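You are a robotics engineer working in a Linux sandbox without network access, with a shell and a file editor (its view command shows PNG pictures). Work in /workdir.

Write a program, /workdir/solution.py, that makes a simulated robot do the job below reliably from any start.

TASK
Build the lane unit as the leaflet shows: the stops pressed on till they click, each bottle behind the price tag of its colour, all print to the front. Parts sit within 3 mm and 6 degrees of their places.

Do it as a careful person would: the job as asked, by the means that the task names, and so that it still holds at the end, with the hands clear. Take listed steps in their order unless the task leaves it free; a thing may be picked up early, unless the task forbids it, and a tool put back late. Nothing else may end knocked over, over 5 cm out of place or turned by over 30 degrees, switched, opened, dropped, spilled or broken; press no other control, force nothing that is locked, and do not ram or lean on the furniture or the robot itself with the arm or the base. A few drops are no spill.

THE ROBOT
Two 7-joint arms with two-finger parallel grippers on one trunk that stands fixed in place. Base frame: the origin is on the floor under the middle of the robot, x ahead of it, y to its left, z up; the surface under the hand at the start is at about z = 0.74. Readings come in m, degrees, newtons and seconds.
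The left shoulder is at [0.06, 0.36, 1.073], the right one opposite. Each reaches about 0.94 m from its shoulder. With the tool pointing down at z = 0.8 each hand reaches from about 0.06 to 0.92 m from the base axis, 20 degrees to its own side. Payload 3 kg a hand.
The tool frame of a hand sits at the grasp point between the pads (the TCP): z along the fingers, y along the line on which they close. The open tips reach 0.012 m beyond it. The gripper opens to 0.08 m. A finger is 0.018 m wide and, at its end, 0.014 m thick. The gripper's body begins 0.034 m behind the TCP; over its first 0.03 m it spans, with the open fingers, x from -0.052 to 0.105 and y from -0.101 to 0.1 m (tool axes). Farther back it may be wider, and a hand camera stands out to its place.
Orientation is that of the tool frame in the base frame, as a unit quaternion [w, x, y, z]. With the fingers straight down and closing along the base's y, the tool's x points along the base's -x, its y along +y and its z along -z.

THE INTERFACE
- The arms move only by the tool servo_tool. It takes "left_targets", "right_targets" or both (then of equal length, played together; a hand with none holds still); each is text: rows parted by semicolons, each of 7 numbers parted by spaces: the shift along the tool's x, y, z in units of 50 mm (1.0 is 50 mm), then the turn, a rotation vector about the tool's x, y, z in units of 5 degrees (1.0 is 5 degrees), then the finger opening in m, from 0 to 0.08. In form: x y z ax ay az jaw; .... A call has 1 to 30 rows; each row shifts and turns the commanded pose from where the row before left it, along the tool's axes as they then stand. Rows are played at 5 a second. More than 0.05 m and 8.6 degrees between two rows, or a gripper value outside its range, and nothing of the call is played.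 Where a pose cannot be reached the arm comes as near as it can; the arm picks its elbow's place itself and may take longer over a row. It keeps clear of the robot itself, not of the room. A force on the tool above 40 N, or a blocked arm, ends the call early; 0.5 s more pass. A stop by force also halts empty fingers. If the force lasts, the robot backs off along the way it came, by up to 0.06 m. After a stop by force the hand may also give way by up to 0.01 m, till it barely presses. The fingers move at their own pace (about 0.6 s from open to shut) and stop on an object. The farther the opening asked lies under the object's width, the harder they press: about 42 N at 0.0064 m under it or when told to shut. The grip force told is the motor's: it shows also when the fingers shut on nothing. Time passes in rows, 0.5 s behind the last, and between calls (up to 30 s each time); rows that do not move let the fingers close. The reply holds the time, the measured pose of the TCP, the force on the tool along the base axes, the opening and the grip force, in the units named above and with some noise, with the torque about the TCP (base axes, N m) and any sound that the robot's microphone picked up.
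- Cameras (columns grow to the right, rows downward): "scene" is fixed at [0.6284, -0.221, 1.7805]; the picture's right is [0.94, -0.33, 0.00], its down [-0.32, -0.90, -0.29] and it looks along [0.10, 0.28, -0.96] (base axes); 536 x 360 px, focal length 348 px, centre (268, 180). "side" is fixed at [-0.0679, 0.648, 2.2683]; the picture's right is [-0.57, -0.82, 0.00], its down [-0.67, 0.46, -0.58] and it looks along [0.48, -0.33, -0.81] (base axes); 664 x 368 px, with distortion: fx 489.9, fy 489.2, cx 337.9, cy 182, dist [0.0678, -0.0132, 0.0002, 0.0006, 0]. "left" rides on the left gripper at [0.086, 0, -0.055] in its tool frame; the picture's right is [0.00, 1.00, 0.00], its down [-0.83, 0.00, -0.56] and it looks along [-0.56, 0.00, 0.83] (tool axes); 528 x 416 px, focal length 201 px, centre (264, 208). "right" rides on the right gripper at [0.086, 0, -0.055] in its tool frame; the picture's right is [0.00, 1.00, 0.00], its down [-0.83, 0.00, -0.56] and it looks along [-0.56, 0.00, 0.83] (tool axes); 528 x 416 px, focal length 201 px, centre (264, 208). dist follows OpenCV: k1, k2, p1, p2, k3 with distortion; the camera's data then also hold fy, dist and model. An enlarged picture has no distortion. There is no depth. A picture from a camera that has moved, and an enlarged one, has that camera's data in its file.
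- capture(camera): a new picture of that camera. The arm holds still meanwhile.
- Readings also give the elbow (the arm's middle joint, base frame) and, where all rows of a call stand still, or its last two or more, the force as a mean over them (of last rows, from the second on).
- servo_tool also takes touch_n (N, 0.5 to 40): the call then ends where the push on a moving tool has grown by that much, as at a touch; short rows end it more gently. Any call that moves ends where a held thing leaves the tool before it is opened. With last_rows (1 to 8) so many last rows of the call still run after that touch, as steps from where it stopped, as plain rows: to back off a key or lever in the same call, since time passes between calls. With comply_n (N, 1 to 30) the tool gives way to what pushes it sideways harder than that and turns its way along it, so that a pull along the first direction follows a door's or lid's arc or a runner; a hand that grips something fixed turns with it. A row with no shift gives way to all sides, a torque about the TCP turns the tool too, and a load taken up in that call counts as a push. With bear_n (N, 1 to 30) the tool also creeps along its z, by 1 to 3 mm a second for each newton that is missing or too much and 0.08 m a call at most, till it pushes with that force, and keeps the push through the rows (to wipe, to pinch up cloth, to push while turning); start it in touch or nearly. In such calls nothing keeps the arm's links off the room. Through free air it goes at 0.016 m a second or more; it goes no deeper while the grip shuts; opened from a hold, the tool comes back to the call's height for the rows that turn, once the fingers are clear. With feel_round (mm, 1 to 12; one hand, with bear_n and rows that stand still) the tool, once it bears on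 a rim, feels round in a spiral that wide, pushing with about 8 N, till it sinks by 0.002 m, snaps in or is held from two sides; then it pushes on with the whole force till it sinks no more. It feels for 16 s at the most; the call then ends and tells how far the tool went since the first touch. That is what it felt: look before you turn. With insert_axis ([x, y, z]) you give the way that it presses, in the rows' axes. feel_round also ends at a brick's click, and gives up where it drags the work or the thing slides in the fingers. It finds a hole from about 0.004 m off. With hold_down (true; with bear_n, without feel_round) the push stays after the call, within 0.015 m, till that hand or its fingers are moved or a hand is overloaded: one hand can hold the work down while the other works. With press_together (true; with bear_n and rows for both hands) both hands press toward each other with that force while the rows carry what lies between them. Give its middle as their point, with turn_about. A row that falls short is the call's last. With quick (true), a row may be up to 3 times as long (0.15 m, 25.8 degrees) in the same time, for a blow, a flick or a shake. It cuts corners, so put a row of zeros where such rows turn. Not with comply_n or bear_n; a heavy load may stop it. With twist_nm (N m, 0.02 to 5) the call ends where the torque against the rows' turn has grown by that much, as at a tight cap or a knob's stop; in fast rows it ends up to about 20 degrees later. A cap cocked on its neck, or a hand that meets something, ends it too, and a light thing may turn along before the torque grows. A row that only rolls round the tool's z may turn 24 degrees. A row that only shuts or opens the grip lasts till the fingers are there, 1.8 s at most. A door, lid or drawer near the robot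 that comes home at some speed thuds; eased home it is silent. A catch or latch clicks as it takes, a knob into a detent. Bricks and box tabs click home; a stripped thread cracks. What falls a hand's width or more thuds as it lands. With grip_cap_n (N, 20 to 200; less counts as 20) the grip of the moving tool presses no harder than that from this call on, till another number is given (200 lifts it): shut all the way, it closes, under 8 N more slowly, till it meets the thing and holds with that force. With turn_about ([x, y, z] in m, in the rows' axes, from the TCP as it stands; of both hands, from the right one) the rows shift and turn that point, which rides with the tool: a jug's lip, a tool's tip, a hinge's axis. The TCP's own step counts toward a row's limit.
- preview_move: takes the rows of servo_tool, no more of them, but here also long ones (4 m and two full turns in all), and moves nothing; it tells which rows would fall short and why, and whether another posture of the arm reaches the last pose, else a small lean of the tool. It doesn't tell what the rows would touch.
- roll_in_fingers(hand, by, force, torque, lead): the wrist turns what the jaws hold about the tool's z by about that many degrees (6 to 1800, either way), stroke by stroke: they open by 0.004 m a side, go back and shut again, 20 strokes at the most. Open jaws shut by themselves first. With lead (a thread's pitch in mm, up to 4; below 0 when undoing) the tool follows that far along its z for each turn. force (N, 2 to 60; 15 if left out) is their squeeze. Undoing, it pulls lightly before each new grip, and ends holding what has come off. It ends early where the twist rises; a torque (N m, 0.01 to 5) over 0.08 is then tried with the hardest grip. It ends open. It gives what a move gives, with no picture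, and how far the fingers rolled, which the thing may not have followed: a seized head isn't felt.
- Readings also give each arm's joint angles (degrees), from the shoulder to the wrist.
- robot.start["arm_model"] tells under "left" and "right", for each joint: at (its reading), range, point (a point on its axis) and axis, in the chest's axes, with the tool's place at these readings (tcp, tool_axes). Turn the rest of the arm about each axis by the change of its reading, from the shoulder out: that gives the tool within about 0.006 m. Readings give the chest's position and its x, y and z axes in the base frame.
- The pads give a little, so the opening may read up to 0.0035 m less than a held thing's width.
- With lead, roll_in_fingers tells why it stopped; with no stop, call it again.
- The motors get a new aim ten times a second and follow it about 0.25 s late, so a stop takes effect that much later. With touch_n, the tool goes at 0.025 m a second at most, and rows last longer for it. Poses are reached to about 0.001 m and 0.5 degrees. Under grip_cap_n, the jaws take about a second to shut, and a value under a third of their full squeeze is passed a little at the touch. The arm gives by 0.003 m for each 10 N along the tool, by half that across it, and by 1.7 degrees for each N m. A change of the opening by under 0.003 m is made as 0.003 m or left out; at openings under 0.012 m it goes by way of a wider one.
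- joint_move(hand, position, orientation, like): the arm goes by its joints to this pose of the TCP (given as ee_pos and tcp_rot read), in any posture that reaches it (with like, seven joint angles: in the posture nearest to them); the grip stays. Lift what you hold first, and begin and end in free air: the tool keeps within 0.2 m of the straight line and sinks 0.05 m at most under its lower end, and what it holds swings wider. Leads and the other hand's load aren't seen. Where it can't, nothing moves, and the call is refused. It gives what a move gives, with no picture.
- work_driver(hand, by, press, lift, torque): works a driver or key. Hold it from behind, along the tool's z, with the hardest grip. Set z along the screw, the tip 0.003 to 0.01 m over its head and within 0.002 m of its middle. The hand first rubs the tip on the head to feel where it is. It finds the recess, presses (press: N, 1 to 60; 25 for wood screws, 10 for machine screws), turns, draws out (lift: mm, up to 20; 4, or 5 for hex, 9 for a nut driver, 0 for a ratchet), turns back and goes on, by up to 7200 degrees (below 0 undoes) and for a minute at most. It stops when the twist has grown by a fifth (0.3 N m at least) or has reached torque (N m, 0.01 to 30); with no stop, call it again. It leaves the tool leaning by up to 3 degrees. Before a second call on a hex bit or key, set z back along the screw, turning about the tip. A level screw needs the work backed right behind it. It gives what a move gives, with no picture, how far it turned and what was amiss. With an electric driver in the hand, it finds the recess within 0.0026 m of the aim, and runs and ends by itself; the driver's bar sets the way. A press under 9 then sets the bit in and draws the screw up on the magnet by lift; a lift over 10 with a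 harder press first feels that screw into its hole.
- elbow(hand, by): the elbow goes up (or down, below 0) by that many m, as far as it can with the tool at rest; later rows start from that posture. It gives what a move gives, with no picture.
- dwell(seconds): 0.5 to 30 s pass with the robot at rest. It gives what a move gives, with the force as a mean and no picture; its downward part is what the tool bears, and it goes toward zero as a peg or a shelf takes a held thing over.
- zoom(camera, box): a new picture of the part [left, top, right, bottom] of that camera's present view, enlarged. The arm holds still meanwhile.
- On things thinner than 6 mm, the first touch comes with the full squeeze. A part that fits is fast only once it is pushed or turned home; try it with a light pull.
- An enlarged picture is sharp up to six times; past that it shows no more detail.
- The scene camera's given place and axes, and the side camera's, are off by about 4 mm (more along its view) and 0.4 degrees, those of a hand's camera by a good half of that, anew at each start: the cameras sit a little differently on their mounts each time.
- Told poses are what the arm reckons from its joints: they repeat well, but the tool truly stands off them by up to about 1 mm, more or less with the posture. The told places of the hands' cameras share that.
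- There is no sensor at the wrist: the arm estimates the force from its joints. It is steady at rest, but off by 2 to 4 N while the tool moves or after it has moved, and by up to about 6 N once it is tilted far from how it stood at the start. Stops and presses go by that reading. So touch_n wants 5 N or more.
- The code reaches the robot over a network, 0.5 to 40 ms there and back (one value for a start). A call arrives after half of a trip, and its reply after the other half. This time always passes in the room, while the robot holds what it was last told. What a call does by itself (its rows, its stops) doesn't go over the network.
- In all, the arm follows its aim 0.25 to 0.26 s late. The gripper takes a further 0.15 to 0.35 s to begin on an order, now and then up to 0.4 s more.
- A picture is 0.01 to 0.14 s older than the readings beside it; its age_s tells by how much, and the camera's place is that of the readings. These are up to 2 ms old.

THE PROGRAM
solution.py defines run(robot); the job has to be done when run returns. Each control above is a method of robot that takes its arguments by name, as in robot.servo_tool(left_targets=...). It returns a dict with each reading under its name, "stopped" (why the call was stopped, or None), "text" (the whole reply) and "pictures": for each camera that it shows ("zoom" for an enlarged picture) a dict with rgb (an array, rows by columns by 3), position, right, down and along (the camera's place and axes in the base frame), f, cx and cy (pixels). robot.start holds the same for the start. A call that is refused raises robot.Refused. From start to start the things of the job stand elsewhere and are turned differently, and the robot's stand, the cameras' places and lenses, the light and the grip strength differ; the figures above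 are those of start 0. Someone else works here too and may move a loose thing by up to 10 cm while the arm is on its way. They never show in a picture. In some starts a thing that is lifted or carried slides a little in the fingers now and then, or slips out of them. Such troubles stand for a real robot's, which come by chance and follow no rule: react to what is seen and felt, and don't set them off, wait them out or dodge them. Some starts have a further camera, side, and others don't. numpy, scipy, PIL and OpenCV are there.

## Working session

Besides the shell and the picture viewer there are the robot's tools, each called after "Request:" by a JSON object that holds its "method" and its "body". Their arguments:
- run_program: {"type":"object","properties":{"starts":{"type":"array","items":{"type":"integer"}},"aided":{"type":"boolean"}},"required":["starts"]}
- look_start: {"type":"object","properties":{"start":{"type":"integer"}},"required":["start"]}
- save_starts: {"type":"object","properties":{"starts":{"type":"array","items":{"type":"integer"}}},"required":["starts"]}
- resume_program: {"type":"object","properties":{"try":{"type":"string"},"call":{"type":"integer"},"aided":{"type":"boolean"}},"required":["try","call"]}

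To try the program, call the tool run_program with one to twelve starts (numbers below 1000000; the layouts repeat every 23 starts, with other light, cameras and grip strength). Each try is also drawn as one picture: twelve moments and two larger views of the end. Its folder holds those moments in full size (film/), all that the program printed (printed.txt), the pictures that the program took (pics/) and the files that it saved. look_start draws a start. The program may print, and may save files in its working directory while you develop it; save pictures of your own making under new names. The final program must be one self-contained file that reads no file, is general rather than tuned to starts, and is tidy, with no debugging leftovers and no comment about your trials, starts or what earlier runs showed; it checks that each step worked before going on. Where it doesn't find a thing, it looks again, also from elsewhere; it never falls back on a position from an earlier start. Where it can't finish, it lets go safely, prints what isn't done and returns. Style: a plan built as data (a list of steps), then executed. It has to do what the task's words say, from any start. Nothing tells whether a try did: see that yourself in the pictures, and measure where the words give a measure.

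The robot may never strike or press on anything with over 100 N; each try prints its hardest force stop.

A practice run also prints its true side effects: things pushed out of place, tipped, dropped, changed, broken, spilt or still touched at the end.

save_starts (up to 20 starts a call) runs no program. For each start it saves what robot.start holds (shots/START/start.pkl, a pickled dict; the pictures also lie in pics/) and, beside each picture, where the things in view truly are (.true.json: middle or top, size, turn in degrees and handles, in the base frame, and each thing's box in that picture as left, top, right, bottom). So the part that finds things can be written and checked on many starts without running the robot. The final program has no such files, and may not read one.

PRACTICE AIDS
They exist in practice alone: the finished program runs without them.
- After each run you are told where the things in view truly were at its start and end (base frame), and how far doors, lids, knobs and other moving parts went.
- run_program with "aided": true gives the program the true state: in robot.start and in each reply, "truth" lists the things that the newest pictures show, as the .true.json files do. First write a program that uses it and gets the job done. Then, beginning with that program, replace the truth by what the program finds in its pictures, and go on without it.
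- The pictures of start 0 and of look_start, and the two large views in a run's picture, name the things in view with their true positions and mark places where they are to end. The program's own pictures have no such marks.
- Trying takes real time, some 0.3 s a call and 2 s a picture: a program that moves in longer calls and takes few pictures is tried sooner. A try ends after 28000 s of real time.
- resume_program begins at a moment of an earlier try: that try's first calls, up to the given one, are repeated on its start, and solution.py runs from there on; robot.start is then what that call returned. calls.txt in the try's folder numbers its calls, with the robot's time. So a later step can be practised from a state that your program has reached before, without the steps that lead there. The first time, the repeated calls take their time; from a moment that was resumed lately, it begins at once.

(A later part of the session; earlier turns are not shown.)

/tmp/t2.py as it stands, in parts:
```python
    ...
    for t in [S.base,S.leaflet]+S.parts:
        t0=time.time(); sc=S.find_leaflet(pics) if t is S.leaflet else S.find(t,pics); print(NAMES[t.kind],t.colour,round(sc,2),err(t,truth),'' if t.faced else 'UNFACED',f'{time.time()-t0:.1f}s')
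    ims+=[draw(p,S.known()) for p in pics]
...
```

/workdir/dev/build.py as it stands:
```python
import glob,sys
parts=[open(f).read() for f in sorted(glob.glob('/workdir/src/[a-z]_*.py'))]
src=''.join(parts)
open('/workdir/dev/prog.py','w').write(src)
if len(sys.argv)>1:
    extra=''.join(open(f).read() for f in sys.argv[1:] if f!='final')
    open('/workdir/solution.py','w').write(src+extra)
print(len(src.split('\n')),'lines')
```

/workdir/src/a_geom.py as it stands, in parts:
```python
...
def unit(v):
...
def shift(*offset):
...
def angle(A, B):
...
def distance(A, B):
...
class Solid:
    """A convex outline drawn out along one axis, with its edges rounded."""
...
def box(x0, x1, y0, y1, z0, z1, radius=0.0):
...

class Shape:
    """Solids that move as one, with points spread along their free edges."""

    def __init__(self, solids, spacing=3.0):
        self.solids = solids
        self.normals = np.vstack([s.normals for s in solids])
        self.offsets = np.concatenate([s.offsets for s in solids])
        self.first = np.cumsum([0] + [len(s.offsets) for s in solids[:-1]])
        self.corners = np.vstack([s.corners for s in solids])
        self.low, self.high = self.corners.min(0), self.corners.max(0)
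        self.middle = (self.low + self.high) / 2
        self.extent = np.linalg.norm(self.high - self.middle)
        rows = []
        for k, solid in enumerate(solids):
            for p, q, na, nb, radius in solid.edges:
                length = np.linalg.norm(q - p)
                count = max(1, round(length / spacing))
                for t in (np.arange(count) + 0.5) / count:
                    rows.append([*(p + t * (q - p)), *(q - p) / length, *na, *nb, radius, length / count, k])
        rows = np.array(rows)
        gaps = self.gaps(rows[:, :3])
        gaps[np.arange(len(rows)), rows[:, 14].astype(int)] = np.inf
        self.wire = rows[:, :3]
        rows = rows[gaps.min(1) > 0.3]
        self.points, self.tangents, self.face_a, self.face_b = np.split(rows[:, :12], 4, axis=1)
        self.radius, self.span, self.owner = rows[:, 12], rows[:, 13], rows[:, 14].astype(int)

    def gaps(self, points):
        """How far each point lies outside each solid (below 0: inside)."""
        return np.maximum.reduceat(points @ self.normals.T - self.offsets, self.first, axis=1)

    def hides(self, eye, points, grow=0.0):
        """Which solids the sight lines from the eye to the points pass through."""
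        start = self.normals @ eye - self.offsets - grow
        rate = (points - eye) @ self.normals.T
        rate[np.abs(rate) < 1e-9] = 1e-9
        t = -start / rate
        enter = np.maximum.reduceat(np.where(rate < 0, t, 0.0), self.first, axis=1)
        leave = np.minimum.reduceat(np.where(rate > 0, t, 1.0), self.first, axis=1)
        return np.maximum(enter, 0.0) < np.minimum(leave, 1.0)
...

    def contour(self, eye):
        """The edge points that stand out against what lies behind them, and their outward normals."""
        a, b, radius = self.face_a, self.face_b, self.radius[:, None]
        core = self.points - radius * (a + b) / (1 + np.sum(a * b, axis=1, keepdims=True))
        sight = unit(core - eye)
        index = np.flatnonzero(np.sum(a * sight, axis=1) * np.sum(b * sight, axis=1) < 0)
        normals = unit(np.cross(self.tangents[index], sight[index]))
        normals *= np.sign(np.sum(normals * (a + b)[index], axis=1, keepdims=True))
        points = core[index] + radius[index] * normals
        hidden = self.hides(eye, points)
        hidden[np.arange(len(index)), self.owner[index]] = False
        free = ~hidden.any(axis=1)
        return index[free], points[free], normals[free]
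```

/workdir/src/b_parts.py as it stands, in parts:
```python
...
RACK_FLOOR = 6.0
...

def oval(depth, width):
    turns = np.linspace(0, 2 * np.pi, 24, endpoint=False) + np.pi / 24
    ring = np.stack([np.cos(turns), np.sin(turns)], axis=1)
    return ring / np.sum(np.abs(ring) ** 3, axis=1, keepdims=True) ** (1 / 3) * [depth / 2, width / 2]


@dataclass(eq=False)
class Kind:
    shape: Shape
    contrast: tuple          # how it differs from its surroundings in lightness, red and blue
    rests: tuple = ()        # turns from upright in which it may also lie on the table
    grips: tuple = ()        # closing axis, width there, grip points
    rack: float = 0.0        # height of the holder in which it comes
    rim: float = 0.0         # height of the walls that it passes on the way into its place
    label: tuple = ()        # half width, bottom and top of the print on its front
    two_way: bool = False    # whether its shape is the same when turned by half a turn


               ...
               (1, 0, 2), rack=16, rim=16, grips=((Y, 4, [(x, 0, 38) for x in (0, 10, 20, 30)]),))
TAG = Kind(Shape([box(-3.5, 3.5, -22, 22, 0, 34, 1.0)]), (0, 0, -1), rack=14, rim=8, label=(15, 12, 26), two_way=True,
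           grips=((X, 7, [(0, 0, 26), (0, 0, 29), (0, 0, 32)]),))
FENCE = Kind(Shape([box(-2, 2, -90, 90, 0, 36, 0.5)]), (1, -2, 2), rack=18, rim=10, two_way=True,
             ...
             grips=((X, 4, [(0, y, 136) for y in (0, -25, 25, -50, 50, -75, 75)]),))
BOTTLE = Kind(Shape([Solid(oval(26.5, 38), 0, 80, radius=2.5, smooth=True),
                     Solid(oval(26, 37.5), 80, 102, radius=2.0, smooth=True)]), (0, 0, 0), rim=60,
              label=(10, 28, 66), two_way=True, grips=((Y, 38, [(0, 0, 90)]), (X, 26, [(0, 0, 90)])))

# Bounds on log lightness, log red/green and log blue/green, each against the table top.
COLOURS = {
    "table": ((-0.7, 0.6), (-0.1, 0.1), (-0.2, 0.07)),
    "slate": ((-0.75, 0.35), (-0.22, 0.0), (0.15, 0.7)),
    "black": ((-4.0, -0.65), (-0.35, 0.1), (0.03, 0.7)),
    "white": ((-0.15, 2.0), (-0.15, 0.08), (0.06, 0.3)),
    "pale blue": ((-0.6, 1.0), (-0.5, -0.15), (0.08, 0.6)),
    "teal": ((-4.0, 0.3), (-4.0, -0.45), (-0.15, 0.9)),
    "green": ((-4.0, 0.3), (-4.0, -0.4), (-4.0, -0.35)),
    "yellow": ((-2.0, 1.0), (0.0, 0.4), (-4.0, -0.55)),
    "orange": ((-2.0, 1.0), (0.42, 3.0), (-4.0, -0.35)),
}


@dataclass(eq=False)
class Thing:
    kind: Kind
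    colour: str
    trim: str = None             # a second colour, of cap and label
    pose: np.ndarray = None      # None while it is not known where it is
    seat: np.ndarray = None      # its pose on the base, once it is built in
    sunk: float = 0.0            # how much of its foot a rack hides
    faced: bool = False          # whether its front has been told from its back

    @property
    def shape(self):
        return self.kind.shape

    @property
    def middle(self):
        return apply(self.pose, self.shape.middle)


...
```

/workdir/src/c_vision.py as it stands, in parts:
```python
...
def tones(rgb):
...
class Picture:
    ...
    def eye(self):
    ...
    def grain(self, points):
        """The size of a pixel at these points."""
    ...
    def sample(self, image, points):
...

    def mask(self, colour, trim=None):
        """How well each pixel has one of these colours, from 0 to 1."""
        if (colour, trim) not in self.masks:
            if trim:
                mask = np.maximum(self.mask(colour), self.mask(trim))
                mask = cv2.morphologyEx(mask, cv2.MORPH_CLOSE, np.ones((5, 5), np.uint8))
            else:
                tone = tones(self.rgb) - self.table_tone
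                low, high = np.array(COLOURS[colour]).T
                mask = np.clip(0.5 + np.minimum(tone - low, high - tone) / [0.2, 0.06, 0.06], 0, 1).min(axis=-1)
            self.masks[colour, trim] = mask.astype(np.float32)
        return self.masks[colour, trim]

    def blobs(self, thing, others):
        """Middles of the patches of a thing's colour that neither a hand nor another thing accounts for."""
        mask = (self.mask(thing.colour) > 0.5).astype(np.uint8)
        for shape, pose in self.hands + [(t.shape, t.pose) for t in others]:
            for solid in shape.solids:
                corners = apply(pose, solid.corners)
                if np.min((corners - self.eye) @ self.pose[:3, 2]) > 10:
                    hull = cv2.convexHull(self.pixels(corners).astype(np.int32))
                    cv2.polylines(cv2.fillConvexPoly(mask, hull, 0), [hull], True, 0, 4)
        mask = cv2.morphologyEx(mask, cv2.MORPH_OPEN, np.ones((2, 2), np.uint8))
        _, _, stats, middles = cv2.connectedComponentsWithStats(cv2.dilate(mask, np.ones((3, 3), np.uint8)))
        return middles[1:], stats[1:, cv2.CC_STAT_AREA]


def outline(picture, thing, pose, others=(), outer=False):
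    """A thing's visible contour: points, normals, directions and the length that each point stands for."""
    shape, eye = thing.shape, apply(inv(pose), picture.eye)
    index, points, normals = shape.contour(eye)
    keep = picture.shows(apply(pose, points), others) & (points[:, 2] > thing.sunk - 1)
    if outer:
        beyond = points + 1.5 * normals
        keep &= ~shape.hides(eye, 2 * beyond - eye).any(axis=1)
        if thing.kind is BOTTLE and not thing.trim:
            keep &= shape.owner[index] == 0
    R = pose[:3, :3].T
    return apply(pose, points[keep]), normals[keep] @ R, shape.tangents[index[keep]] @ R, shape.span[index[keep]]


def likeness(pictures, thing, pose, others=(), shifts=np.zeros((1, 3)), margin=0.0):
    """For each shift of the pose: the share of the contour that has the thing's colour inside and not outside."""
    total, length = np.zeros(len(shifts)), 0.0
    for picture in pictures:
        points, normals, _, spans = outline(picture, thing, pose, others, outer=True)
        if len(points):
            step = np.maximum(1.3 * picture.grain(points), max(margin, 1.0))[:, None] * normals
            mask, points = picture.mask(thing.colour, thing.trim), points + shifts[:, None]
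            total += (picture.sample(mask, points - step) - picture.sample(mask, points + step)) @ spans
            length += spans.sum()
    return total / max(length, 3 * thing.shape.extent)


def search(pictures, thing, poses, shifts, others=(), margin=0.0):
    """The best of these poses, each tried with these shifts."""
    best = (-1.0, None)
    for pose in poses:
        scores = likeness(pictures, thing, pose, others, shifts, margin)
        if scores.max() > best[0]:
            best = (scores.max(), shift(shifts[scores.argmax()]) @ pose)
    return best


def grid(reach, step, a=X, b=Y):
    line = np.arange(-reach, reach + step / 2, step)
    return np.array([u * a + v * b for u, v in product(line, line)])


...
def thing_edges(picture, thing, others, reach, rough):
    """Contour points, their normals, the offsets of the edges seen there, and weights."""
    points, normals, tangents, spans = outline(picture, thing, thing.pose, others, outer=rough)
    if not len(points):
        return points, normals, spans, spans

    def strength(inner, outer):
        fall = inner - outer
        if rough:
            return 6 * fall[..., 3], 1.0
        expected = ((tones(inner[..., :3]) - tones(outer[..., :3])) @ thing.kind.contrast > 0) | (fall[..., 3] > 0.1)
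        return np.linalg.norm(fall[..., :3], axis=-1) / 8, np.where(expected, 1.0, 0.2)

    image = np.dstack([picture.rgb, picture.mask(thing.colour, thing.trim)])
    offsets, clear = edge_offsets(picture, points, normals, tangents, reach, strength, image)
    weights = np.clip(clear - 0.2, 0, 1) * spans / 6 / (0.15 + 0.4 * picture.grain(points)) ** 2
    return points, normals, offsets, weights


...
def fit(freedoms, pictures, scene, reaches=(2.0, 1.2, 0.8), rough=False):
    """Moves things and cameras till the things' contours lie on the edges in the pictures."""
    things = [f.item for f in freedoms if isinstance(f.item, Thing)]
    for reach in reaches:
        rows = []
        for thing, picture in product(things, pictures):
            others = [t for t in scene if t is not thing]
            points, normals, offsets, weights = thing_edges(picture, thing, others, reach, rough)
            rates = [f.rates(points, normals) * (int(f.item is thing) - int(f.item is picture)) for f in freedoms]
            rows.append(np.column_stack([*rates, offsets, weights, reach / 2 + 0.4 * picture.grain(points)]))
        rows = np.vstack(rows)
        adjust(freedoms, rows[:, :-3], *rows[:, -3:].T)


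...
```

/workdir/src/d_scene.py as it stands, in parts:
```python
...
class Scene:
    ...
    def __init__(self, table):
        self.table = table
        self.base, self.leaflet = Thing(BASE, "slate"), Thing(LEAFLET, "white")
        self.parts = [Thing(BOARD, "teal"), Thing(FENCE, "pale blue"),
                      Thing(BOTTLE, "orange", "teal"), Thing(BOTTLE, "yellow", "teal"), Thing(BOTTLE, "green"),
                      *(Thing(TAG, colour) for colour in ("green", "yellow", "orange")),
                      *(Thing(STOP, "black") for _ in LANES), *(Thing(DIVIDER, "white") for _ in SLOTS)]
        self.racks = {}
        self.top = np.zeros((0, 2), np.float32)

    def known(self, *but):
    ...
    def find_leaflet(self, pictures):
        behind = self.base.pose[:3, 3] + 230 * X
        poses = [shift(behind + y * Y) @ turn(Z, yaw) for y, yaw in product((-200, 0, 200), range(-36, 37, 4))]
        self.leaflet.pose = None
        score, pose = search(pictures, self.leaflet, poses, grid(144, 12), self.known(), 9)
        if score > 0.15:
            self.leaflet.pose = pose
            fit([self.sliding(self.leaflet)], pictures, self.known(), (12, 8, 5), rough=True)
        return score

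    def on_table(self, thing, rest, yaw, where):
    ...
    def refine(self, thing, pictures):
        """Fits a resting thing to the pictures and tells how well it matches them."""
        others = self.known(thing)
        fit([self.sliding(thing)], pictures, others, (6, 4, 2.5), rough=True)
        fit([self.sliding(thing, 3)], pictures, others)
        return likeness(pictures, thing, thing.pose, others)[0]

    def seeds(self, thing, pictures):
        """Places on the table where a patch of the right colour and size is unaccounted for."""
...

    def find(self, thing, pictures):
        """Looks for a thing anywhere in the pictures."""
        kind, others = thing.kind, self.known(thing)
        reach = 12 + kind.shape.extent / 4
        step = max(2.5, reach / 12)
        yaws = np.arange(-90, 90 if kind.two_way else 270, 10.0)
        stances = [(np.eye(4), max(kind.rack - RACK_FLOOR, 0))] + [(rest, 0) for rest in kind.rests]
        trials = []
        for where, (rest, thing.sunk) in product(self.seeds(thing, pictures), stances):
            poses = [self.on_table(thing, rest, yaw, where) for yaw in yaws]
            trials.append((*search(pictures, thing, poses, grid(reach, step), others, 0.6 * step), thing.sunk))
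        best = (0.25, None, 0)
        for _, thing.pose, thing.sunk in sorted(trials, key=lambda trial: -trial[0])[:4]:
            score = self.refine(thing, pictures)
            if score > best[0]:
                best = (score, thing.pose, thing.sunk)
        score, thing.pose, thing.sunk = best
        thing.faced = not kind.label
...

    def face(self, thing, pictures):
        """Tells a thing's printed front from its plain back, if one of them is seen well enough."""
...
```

View /tmp/m.png

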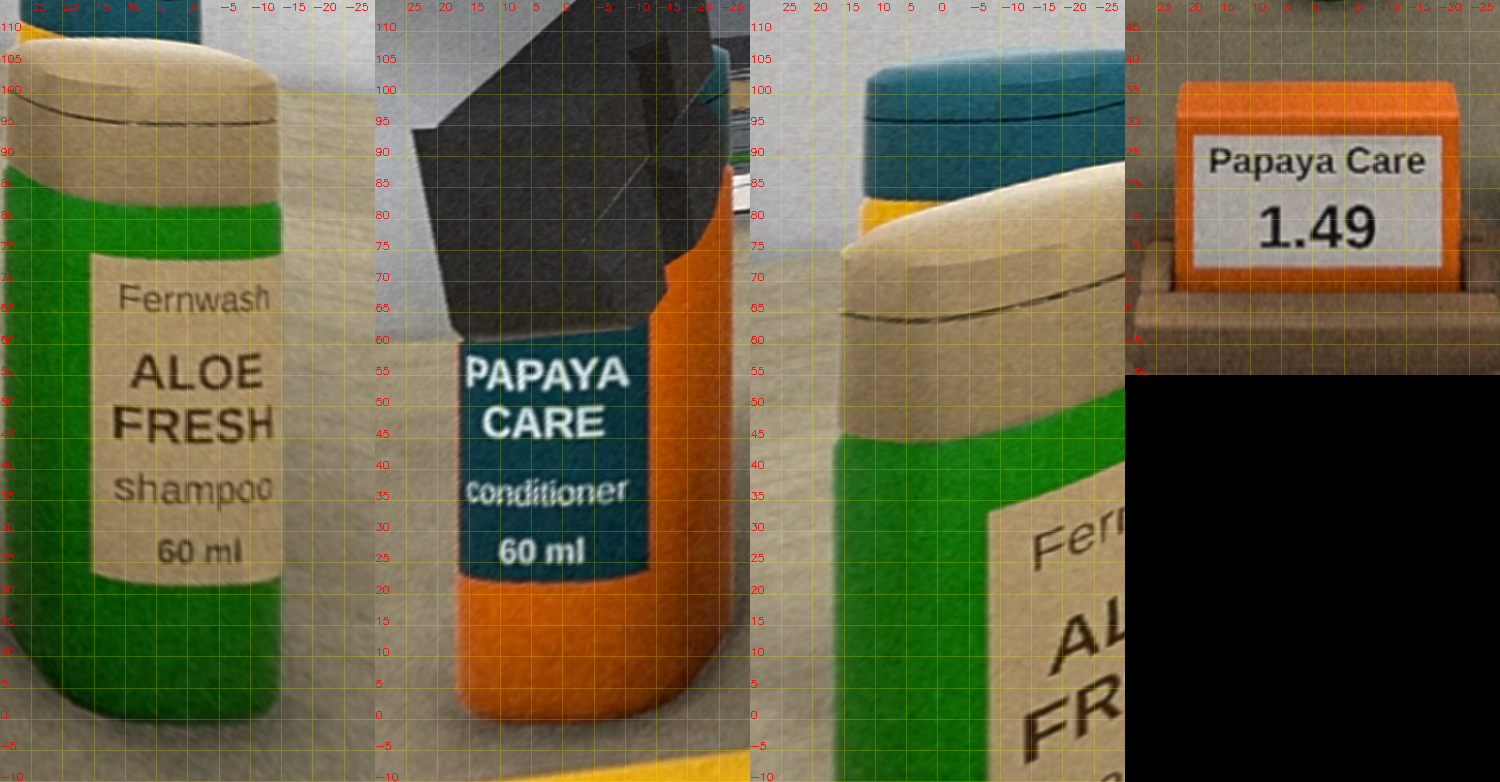

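```bash
cd /workdir && python3 - <<'E'
s=open('src/a_geom.py').read()
i=s.index('class Shape:'); j=s.index('    def gaps(')
s=s[:i]+'''class Shape:
    """Solids that move as one, with points spread along their free edges and along printed borders.

    A border is given by its ends, the normal of its face and the direction in which the body's colour ends.
    """

    def __init__(self, solids, borders=(), spacing=3.0):
        self.solids = solids
        self.normals = np.vstack([s.normals for s in solids])
        self.offsets = np.concatenate([s.offsets for s in solids])
        self.first = np.cumsum([0] + [len(s.offsets) for s in solids[:-1]])
        self.corners = np.vstack([s.corners for s in solids])
        self.low, self.high = self.corners.min(0), self.corners.max(0)
        self.middle = (self.low + self.high) / 2
        self.extent = np.linalg.norm(self.high - self.middle)
        lines = [(*edge, k, False) for k, solid in enumerate(solids) for edge in solid.edges]
        rows = []
        for p, q, na, nb, radius, owner, printed in lines + [(*border, 0.0, 0, True) for border in borders]:
            length = np.linalg.norm(q - p)
            count = max(1, round(length / spacing))
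            for t in (np.arange(count) + 0.5) / count:
                rows.append([*(p + t * (q - p)), *(q - p) / length, *na, *nb, radius, length / count, owner, printed])
        rows = np.array(rows)
        self.wire = rows[:, :3]
        gaps = self.gaps(self.wire)
        gaps[np.arange(len(rows)), rows[:, 14].astype(int)] = np.inf
        rows = rows[(gaps.min(1) > 0.3) | (rows[:, 15] > 0)]
        self.points, self.tangents, self.face_a, self.face_b = np.split(rows[:, :12], 4, axis=1)
        self.radius, self.span = rows[:, 12], rows[:, 13]
        self.owner, self.printed = rows[:, 14].astype(int), rows[:, 15] > 0

'''+s[j:]
i=s.index('    def contour(')
s=s[:i]+'''    def contour(self, eye):
        """The visible silhouettes and borders: indices, points and outward normals."""
        a, b, radius = self.face_a, self.face_b, self.radius[:, None]
        core = self.points - radius * (a + b) / (1 + np.sum(a * b, axis=1, keepdims=True))
        sight = unit(core - eye)
        slant_a, slant_b = np.sum(a * sight, axis=1), np.sum(b * sight, axis=1)
        index = np.flatnonzero(np.where(self.printed, slant_a < -0.25, slant_a * slant_b < 0))
        normals = unit(np.cross(self.tangents[index], sight[index]))
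        normals *= np.sign(np.sum(normals * (a * ~self.printed[:, None] + b)[index], axis=1, keepdims=True))
        points = core[index] + radius[index] * normals
        hidden = self.hides(eye, points + 0.3 * a[index] * self.printed[index, None])
        hidden[np.arange(len(index)), self.owner[index]] = False
        free = ~hidden.any(axis=1)
        return index[free], points[free], normals[free]
'''
open('src/a_geom.py','w').write(s)

s=open('src/b_parts.py').read()
i=s.index('def oval('); j=s.index('@dataclass(eq=False)\nclass Kind')
s=s[:i]+'''def label_borders(front, low, high):
    """The borders of a label that runs along these points of a front face, from right to left."""
    pieces = [(p, q, unit(np.cross(Z, q - p))) for p, q in zip(front, front[1:])]
    borders = [(p + z * Z, q + z * Z, face, inward) for p, q, face in pieces for z, inward in ((low, Z), (high, -Z))]
    for end, inner, face in (pieces[0], (pieces[-1][1], pieces[-1][0], pieces[-1][2])):
        borders.append((end + low * Z, end + high * Z, face, unit(inner - end)))
    return borders


def bottle_shape():
    turns = (np.arange(24) + 0.5) * np.pi / 12
    ring = np.stack([np.cos(turns), np.sin(turns)], axis=1)
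    oval = ring / np.sum(np.abs(ring) ** 3, axis=1, keepdims=True) ** (1 / 3) * [13.25, 19]
    body, cap = Solid(oval, 0, 82, radius=2.5, smooth=True), Solid(0.985 * oval, 82, 102, radius=2.5, smooth=True)
    front = [np.array([-13.25 * (1 - abs(y / 19) ** 3) ** (1 / 3), y, 0]) for y in np.linspace(-15, 15, 7)]
    neck = [(p, q, side, Z) for p, q, side, _, _ in body.edges[1::3]]
    return Shape([body, cap], label_borders(front, 22, 73.5) + neck)


'''+s[j:]
s=s.replace('''TAG = Kind(Shape([box(-3.5, 3.5, -22, 22, 0, 34, 1.0)]), (0, 0, -1), rack=14, rim=8, label=(15, 12, 26), two_way=True,
''','''TAG = Kind(Shape([box(-3.5, 3.5, -22, 22, 0, 34, 1.0)], label_borders(np.outer([-20, 20], Y) - 3.5 * X, 9, 30.5)),
           (0, 0, 0), rack=14, rim=8, label=(15, 12, 26),
''')
i=s.index('BOTTLE = Kind('); j=s.index('# Bounds on log')
s=s[:i]+'''BOTTLE = Kind(bottle_shape(), (0, 0, 0), rim=60, label=(10, 28, 66),
              grips=((Y, 38, [(0, 0, 90)]), (X, 26, [(0, 0, 90)])))

'''+s[j:]
s=s.replace("    two_way: bool = False    # whether its shape is the same when turned by half a turn\n","")
s=s.replace(" two_way=True,","")
s=s.replace("    trim: str = None             # a second colour, of cap and label\n","")
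i=s.index('# Bounds on log'); j=s.index('@dataclass(eq=False)\nclass Thing')
s=s[:i]+'''# Bounds on log lightness, log red/green and log blue/green, each against the table top.
COLOURS = {
    "table": ((-0.7, 0.6), (-0.1, 0.1), (-0.2, 0.07)),
    "slate": ((-1.0, 0.45), (-0.24, 0.02), (0.15, 0.8)),
    "black": ((-9.0, -0.5), (-0.4, 0.1), (0.02, 0.8)),
    "white": ((-0.2, 9.0), (-0.15, 0.08), (0.06, 0.35)),
    "pale blue": ((-0.7, 9.0), (-0.55, -0.15), (0.08, 0.7)),
    "teal": ((-9.0, 0.3), (-9.0, -0.45), (-0.15, 9.0)),
    "green": ((-9.0, 0.5), (-9.0, -0.28), (-9.0, -0.28)),
    "yellow": ((-3.0, 9.0), (-0.08, 0.38), (-9.0, -0.48)),
    "orange": ((-3.0, 9.0), (0.36, 9.0), (-9.0, -0.3)),
}


'''+s[j:]
open('src/b_parts.py','w').write(s)

s=open('src/c_vision.py').read()
i=s.index('    def mask(self'); j=s.index('    def blobs(')
s=s[:i]+'''    def mask(self, colour):
        """How well each pixel has this colour, from 0 to 1."""
        if colour not in self.masks:
            tone = tones(self.rgb) - self.table_tone
            low, high = np.array(COLOURS[colour]).T
            inside = np.minimum((tone - low) / (0.06 + 0.5 * np.abs(low)), (high - tone) / (0.06 + 0.3 * np.abs(high)))
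            self.masks[colour] = np.clip(0.5 + inside.min(axis=-1), 0, 1).astype(np.float32)
        return self.masks[colour]

'''+s[j:]
s=s.replace('''        keep &= ~shape.hides(eye, 2 * beyond - eye).any(axis=1)
        if thing.kind is BOTTLE and not thing.trim:
''','''        keep &= shape.printed[index] | ~shape.hides(eye, 2 * beyond - eye).any(axis=1)
        if thing.kind is BOTTLE:
''')
s=s.replace("thing.colour, thing.trim","thing.colour")
i=s.index('def likeness('); j=s.index('def grid(')
s=s[:i]+'''def likeness(pictures, thing, pose, others=(), shifts=np.zeros((1, 3)), margin=0.0):
    """For each shift of the pose, the length of contour with the thing's colour only inside; and the whole length."""
    matched, length = np.zeros(len(shifts)), 0.0
    for picture in pictures:
        points, normals, _, spans = outline(picture, thing, pose, others, outer=True)
        if len(points):
            step = np.maximum(1.2 * picture.grain(points), max(margin, 1.0))[:, None] * normals
            mask, points = picture.mask(thing.colour), points + shifts[:, None]
            matched += (picture.sample(mask, points - step) - picture.sample(mask, points + step)) @ spans
            length += spans.sum()
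    return matched, length


def search(pictures, thing, poses, shifts, others=(), margin=0.0):
    """Each pose at its best shift, with its evidence; the best first."""
    trials = []
    for pose in poses:
        matched, length = likeness(pictures, thing, pose, others, shifts, margin)
        trials.append((matched.max() - 0.15 * length, shift(shifts[matched.argmax()]) @ pose))
    return sorted(trials, key=lambda trial: -trial[0])


'''+s[j:]
s=s.replace('''    """Contour points, their normals, the offsets of the edges seen there, and weights."""''','''    """Contour points, their normals, the offsets of the edges seen there, how clear those are, and lengths."""''')
s=s.replace("        return points, normals, spans, spans\n","        return points, normals, spans, spans, spans\n")
s=s.replace('''    weights = np.clip(clear - 0.2, 0, 1) * spans / 6 / (0.15 + 0.4 * picture.grain(points)) ** 2
    return points, normals, offsets, weights
''','''    return points, normals, offsets, np.clip(clear - 0.2, 0, 1), spans


def support(pictures, thing, others):
    """How much of a thing's contour the pictures bear out, by colour and edges; and how much of it is in view."""
    matched, length = likeness(pictures, thing, thing.pose, others)
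    matched = matched[0]
    for picture in pictures:
        points, _, offsets, clear, spans = thing_edges(picture, thing, others, 1.5, False)
        matched += np.sum(spans * clear * np.exp(-(offsets / (0.4 + 0.6 * picture.grain(points))) ** 2))
        length += spans.sum()
    return matched / 2, length / 2
''')
s=s.replace('''            points, normals, offsets, weights = thing_edges(picture, thing, others, reach, rough)
''','''            points, normals, offsets, clear, spans = thing_edges(picture, thing, others, reach, rough)
            weights = clear * spans / 6 / (0.15 + 0.4 * picture.grain(points)) ** 2
''')
open('src/c_vision.py','w').write(s)

s=open('src/d_scene.py').read()
s=s.replace('''                      Thing(BOTTLE, "orange", "teal"), Thing(BOTTLE, "yellow", "teal"), Thing(BOTTLE, "green"),
                      *(Thing(TAG, colour) for colour in ("green", "yellow", "orange")),
''','''                      *(Thing(kind, colour) for kind in (BOTTLE, TAG) for colour in ("orange", "yellow", "green")),
''')
s=s.replace('''        score, pose = search(pictures, self.leaflet, poses, grid(144, 12), self.known(), 9)
        if score > 0.15:''','''        score, pose = search(pictures, self.leaflet, poses, grid(144, 12), self.known(), 9)[0]
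        if score > 100:''')
s=s.replace('''        """Fits a resting thing to the pictures and tells how well it matches them."""''','''        """Fits a resting thing to the pictures and gives its support there."""''')
s=s.replace("        return likeness(pictures, thing, thing.pose, others)[0]\n","        return support(pictures, thing, others)\n")
i=s.index('    def find(self'); j=s.index('    def face(')
s=s[:i]+'''    def find(self, thing, pictures, seeds=None):
        """Looks for a thing in the pictures, standing or lying and turned any way."""
        kind, others = thing.kind, self.known(thing)
        reach = 12 + kind.shape.extent / 4
        step = max(2.5, reach / 8)
        stances = [(np.eye(4), max(kind.rack - RACK_FLOOR, 0))] + [(rest, 0) for rest in kind.rests]
        trials = []
        for where, (rest, thing.sunk) in product(self.seeds(thing, pictures) if seeds is None else seeds, stances):
            poses = [self.on_table(thing, rest, yaw, where) for yaw in range(-90, 270, 10)]
            trials += [(*trial, thing.sunk)
                       for trial in search(pictures, thing, poses, grid(reach, step), others, 0.5 * step)]
        tried, best = [], (0.0, 0.0, None, 0)
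        for _, pose, sunk in sorted(trials, key=lambda trial: -trial[0]):
            if len(tried) < 6 and all(angle(pose, other) > 25 or distance(pose, other) > 15 for other in tried):
                tried.append(pose)
                thing.pose, thing.sunk = pose, sunk
                matched, length = self.refine(thing, pictures)
                if matched - 0.35 * length > best[0] and length > 2.5 * kind.shape.extent:
                    best = (matched - 0.35 * length, matched / length, thing.pose, sunk)
        _, share, thing.pose, thing.sunk = best
        thing.faced = not kind.label
        if thing.pose is not None:
            self.face(thing, pictures)
        return share

'''+s[j:]
open('src/d_scene.py','w').write(s)
E
sed -i "s/ if t.faced else 'UNFACED'/ if t.faced or t is S.leaflet else 'UNF'/" /tmp/t2.py
python3 dev/build.py && python3 /tmp/t2.py 23 24 25 28 29 35 | cut -c1-70 | grep -v "^base\|^board\|^fence\|^\[" | pr -2 -t -w 140
```

```text
634 lines
== 23								      == 28
leaflet white 608.57 [981.  88. 738.] yaw 13.0	0.6s		      leaflet white 1026.71 [905.  -8. 736.] yaw 3.5  0.6s
bottle orange 0.67 [-0.3 -0.5  0.3] dyaw 1.0  1.3s		      bottle orange 0.63 [ 0.3 -0.4  0. ] dyaw 0.1  1.1s
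bottle yellow 0.6 [ 0.6 -0.1 -0.3] dyaw 0.1  1.3s		      bottle yellow 0.7 [ 0.  -1.5 -0.1] dyaw -0.7  1.2s
bottle green 0.61 [-0.	-0.5 -0.3] dyaw -1.9  1.3s		      bottle green 0.64 [-0.3 -1.4  0.2] dyaw -1.1  0.9s
tag orange 0.64 [-0.6 -0.7 -0.2] dyaw -0.1  0.5s		      tag orange 0.68 [-0.9 -0.9 -0.1] dyaw 0.5	 0.5s
tag yellow 0.69 [-0.6 -0.8 -0.2] dyaw 0.0  0.5s			      tag yellow 0.69 [-1.1 -1.2  0. ] dyaw -0.1  0.5s
tag green 0.61 [-0.2 -0.7 -0. ] dyaw 0.2  0.5s			      tag green 0.71 [-0.6 -1.1 -0. ] dyaw 0.7	0.3s
stop black 0.75 [-0.2 -0.3 -0.2] dyaw -0.3  2.0s		      stop black 0.86 [-0.8 -0.2 -0.4] lying up=-0  1.9s
stop black 0.69 [-0.9 -1.  -0.4] dyaw -0.9  1.3s		      stop black 0.84 [-1.  -1.	 -0.4] lying up=-0  1.2s
stop black 0.77 [ 0.1 -1.  -0. ] dyaw 0.7  0.4s			      stop black 0.85 [-0.7 -0.4 -0.1] dyaw -0.6  0.5s
divider white 0.95 [-1.9  0.8  0. ] dyaw 0.2  0.7s		      divider white 0.96 [-1.3	0.6  0. ] dyaw 0.1  0.6s
divider white 0.95 [-1.7  0.8  0. ] dyaw 0.1  0.7s		      divider white 0.93 [-1.5	0.6 -0. ] dyaw 0.2  0.5s
divider white 0.92 [-2.	 -0.2  0. ] dyaw 0.1  0.6s		      divider white 0.92 [-1.2	0.7 -0. ] dyaw 0.3  0.4s
divider white 0.9 [-2.3 -0.3  0. ] dyaw 0.3  0.5s		      divider white 0.88 [-1.7	0.5  0. ] dyaw 0.1  0.3s
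== 24								      == 29
leaflet white 889.39 [930. -53. 737.] yaw -7.5	0.6s		      leaflet white 652.96 [969.  17. 739.] yaw 15.9  0.5s
bottle orange 0.47 [-0.3 -0.2 -0.2] dyaw -0.3  1.0s		      bottle orange 0.51 [-0.7 -1.5  1. ] dyaw 3.7  1.2s
bottle yellow 0.56 [ 1.4 -1.2 -0.1] dyaw 2.5  1.2s		      bottle yellow 0.66 [ 1.2 -1.6 -0.2] dyaw 1.1  0.5s
bottle green 0.48 [-0.1	 0.8  0. ] dyaw 2.2  0.8s		      bottle green 0.54 [ 0.5 -0.5  0.3] dyaw 5.4  1.0s
tag orange 0.56 [-0.7 -0.2  0. ] dyaw 0.1  0.4s			      tag orange 0.68 [-0.3 -0.8 -0. ] dyaw 1.0	 0.2s
tag yellow 0.62 [-0.4 -0.2  0. ] dyaw 0.3  0.6s			      tag yellow 0.55 [-0.9 -0.5  0.2] dyaw 2.7	 0.4s
tag green 0.54 [-0.9  0.4 -0. ] dyaw 1.9  0.3s			      tag green 0.71 [-0.2 -0.4 -0. ] dyaw 0.3	0.2s
stop black 0.8 [-0.2 -0.  -0.3] lying up=-0  1.5s		      stop black 0.86 [-0.6  0.2  0. ] dyaw -1.1  1.7s
stop black 0.76 [ 0.1  0.  -0.2] dyaw -3.1  0.7s		      stop black 0.81 [ 0.1 -0.5 -0.1] dyaw -1.5  1.4s
stop black 0.67 [ 0.2 -0.1 -0.1] dyaw 0.2  0.5s			      stop black 0.69 [ 0.1 -0.1  0.1] lying up=0  1.2s
divider white 0.9 [0.  0.5 0. ] dyaw 0.1  0.8s			      divider white 0.79 [-0.4 -0.8  0.5] dyaw -0.2  1.0s
divider white 0.91 [-0.8  1.   0. ] dyaw 0.2  0.7s		      divider white 0.87 [-0.3 -0.9  0. ] dyaw -0.1  1.0s
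divider white 0.9 [-0.9	 1.   0. ] dyaw 0.1  0.6s		      divider white 0.81 [ 2.4 -0.1  0. ] dyaw 0.1  0.7s
divider white 0.9 [-0.9	 0.9  0. ] dyaw 0.5  0.5s		      divider white 0.78 [-0.2	0.   0. ] dyaw -0.3  0.5s
== 25								      == 35
leaflet white 896.17 [985. -35. 743.] yaw 16.6	0.6s		      leaflet white 904.8 [974. -91. 737.] yaw -6.8  0.6s
bottle orange 0.65 [-2.8  2.4  0.8] dyaw 1.0  1.0s		      bottle orange 0.76 [-1.1 -0.7  0.5] dyaw 3.1  1.0s
bottle yellow 0.58 [-0.3  1.9  0. ] dyaw -3.3  1.0s		      bottle yellow 0.64 [-2.6 -0.9  0. ] dyaw -2.5  1.2s
bottle green 0.59 [-2.	 2.1  0.4] dyaw 0.9  1.1s		      bottle green 0.63 [-2.8 -1.4 -0. ] dyaw -3.7  1.2s
tag orange 0.59 [-1.3  1.3  0. ] dyaw 1.1  0.4s			      tag orange 0.64 [-2.9 -0.8  0. ] dyaw 0.0	 0.4s
tag yellow 0.64 [-1.9  0.7  0.2] dyaw 0.4  0.4s			      tag yellow 0.65 [-1.8 -0.6  0. ] dyaw -0.6  0.5s
tag green 0.63 [-1.1  2.1 -0.1] dyaw 1.2  0.2s			      tag green 0.75 [-3.  -0.4 -0. ] dyaw 0.9	0.3s
stop black 0.8 [-2.1  1.6 -0. ] lying up=0  1.7s		      stop black 0.96 [-3.   0.	 -0.1] lying up=-0  1.5s
stop black 0.75 [-1.5  1.9 -0. ] dyaw 1.2  1.2s			      stop black 0.67 [-1.5 -0.1 -0.2] dyaw -0.2  1.3s
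stop black 0.78 [-0.8  1.7 -0.1] dyaw 0.2  0.4s			      stop black 0.7 [-3.  0. -0.] dyaw 0.1  0.5s
divider white 0.94 [-1.9  1.4  0. ] dyaw -0.0  0.7s		      divider white 0.85 [-0.2 -0.2  0. ] dyaw -0.2  0.8s
divider white 0.91 [-1.9  1.4  0. ] dyaw -0.1  0.6s		      divider white 0.87 [-1.3	0.3  0. ] dyaw -177.6  0.7s
divider white 0.89 [-1.6  1.5  0. ] dyaw 0.0  0.5s		      divider white 0.87 [-0.3	0.2  0. ] dyaw 0.0  0.7s
divider white 0.81 [-2.1  1.3  0. ] dyaw 0.0  0.4s		      divider white 0.87 [-0.3	0.1  0. ] dyaw 0.1  0.6s
```

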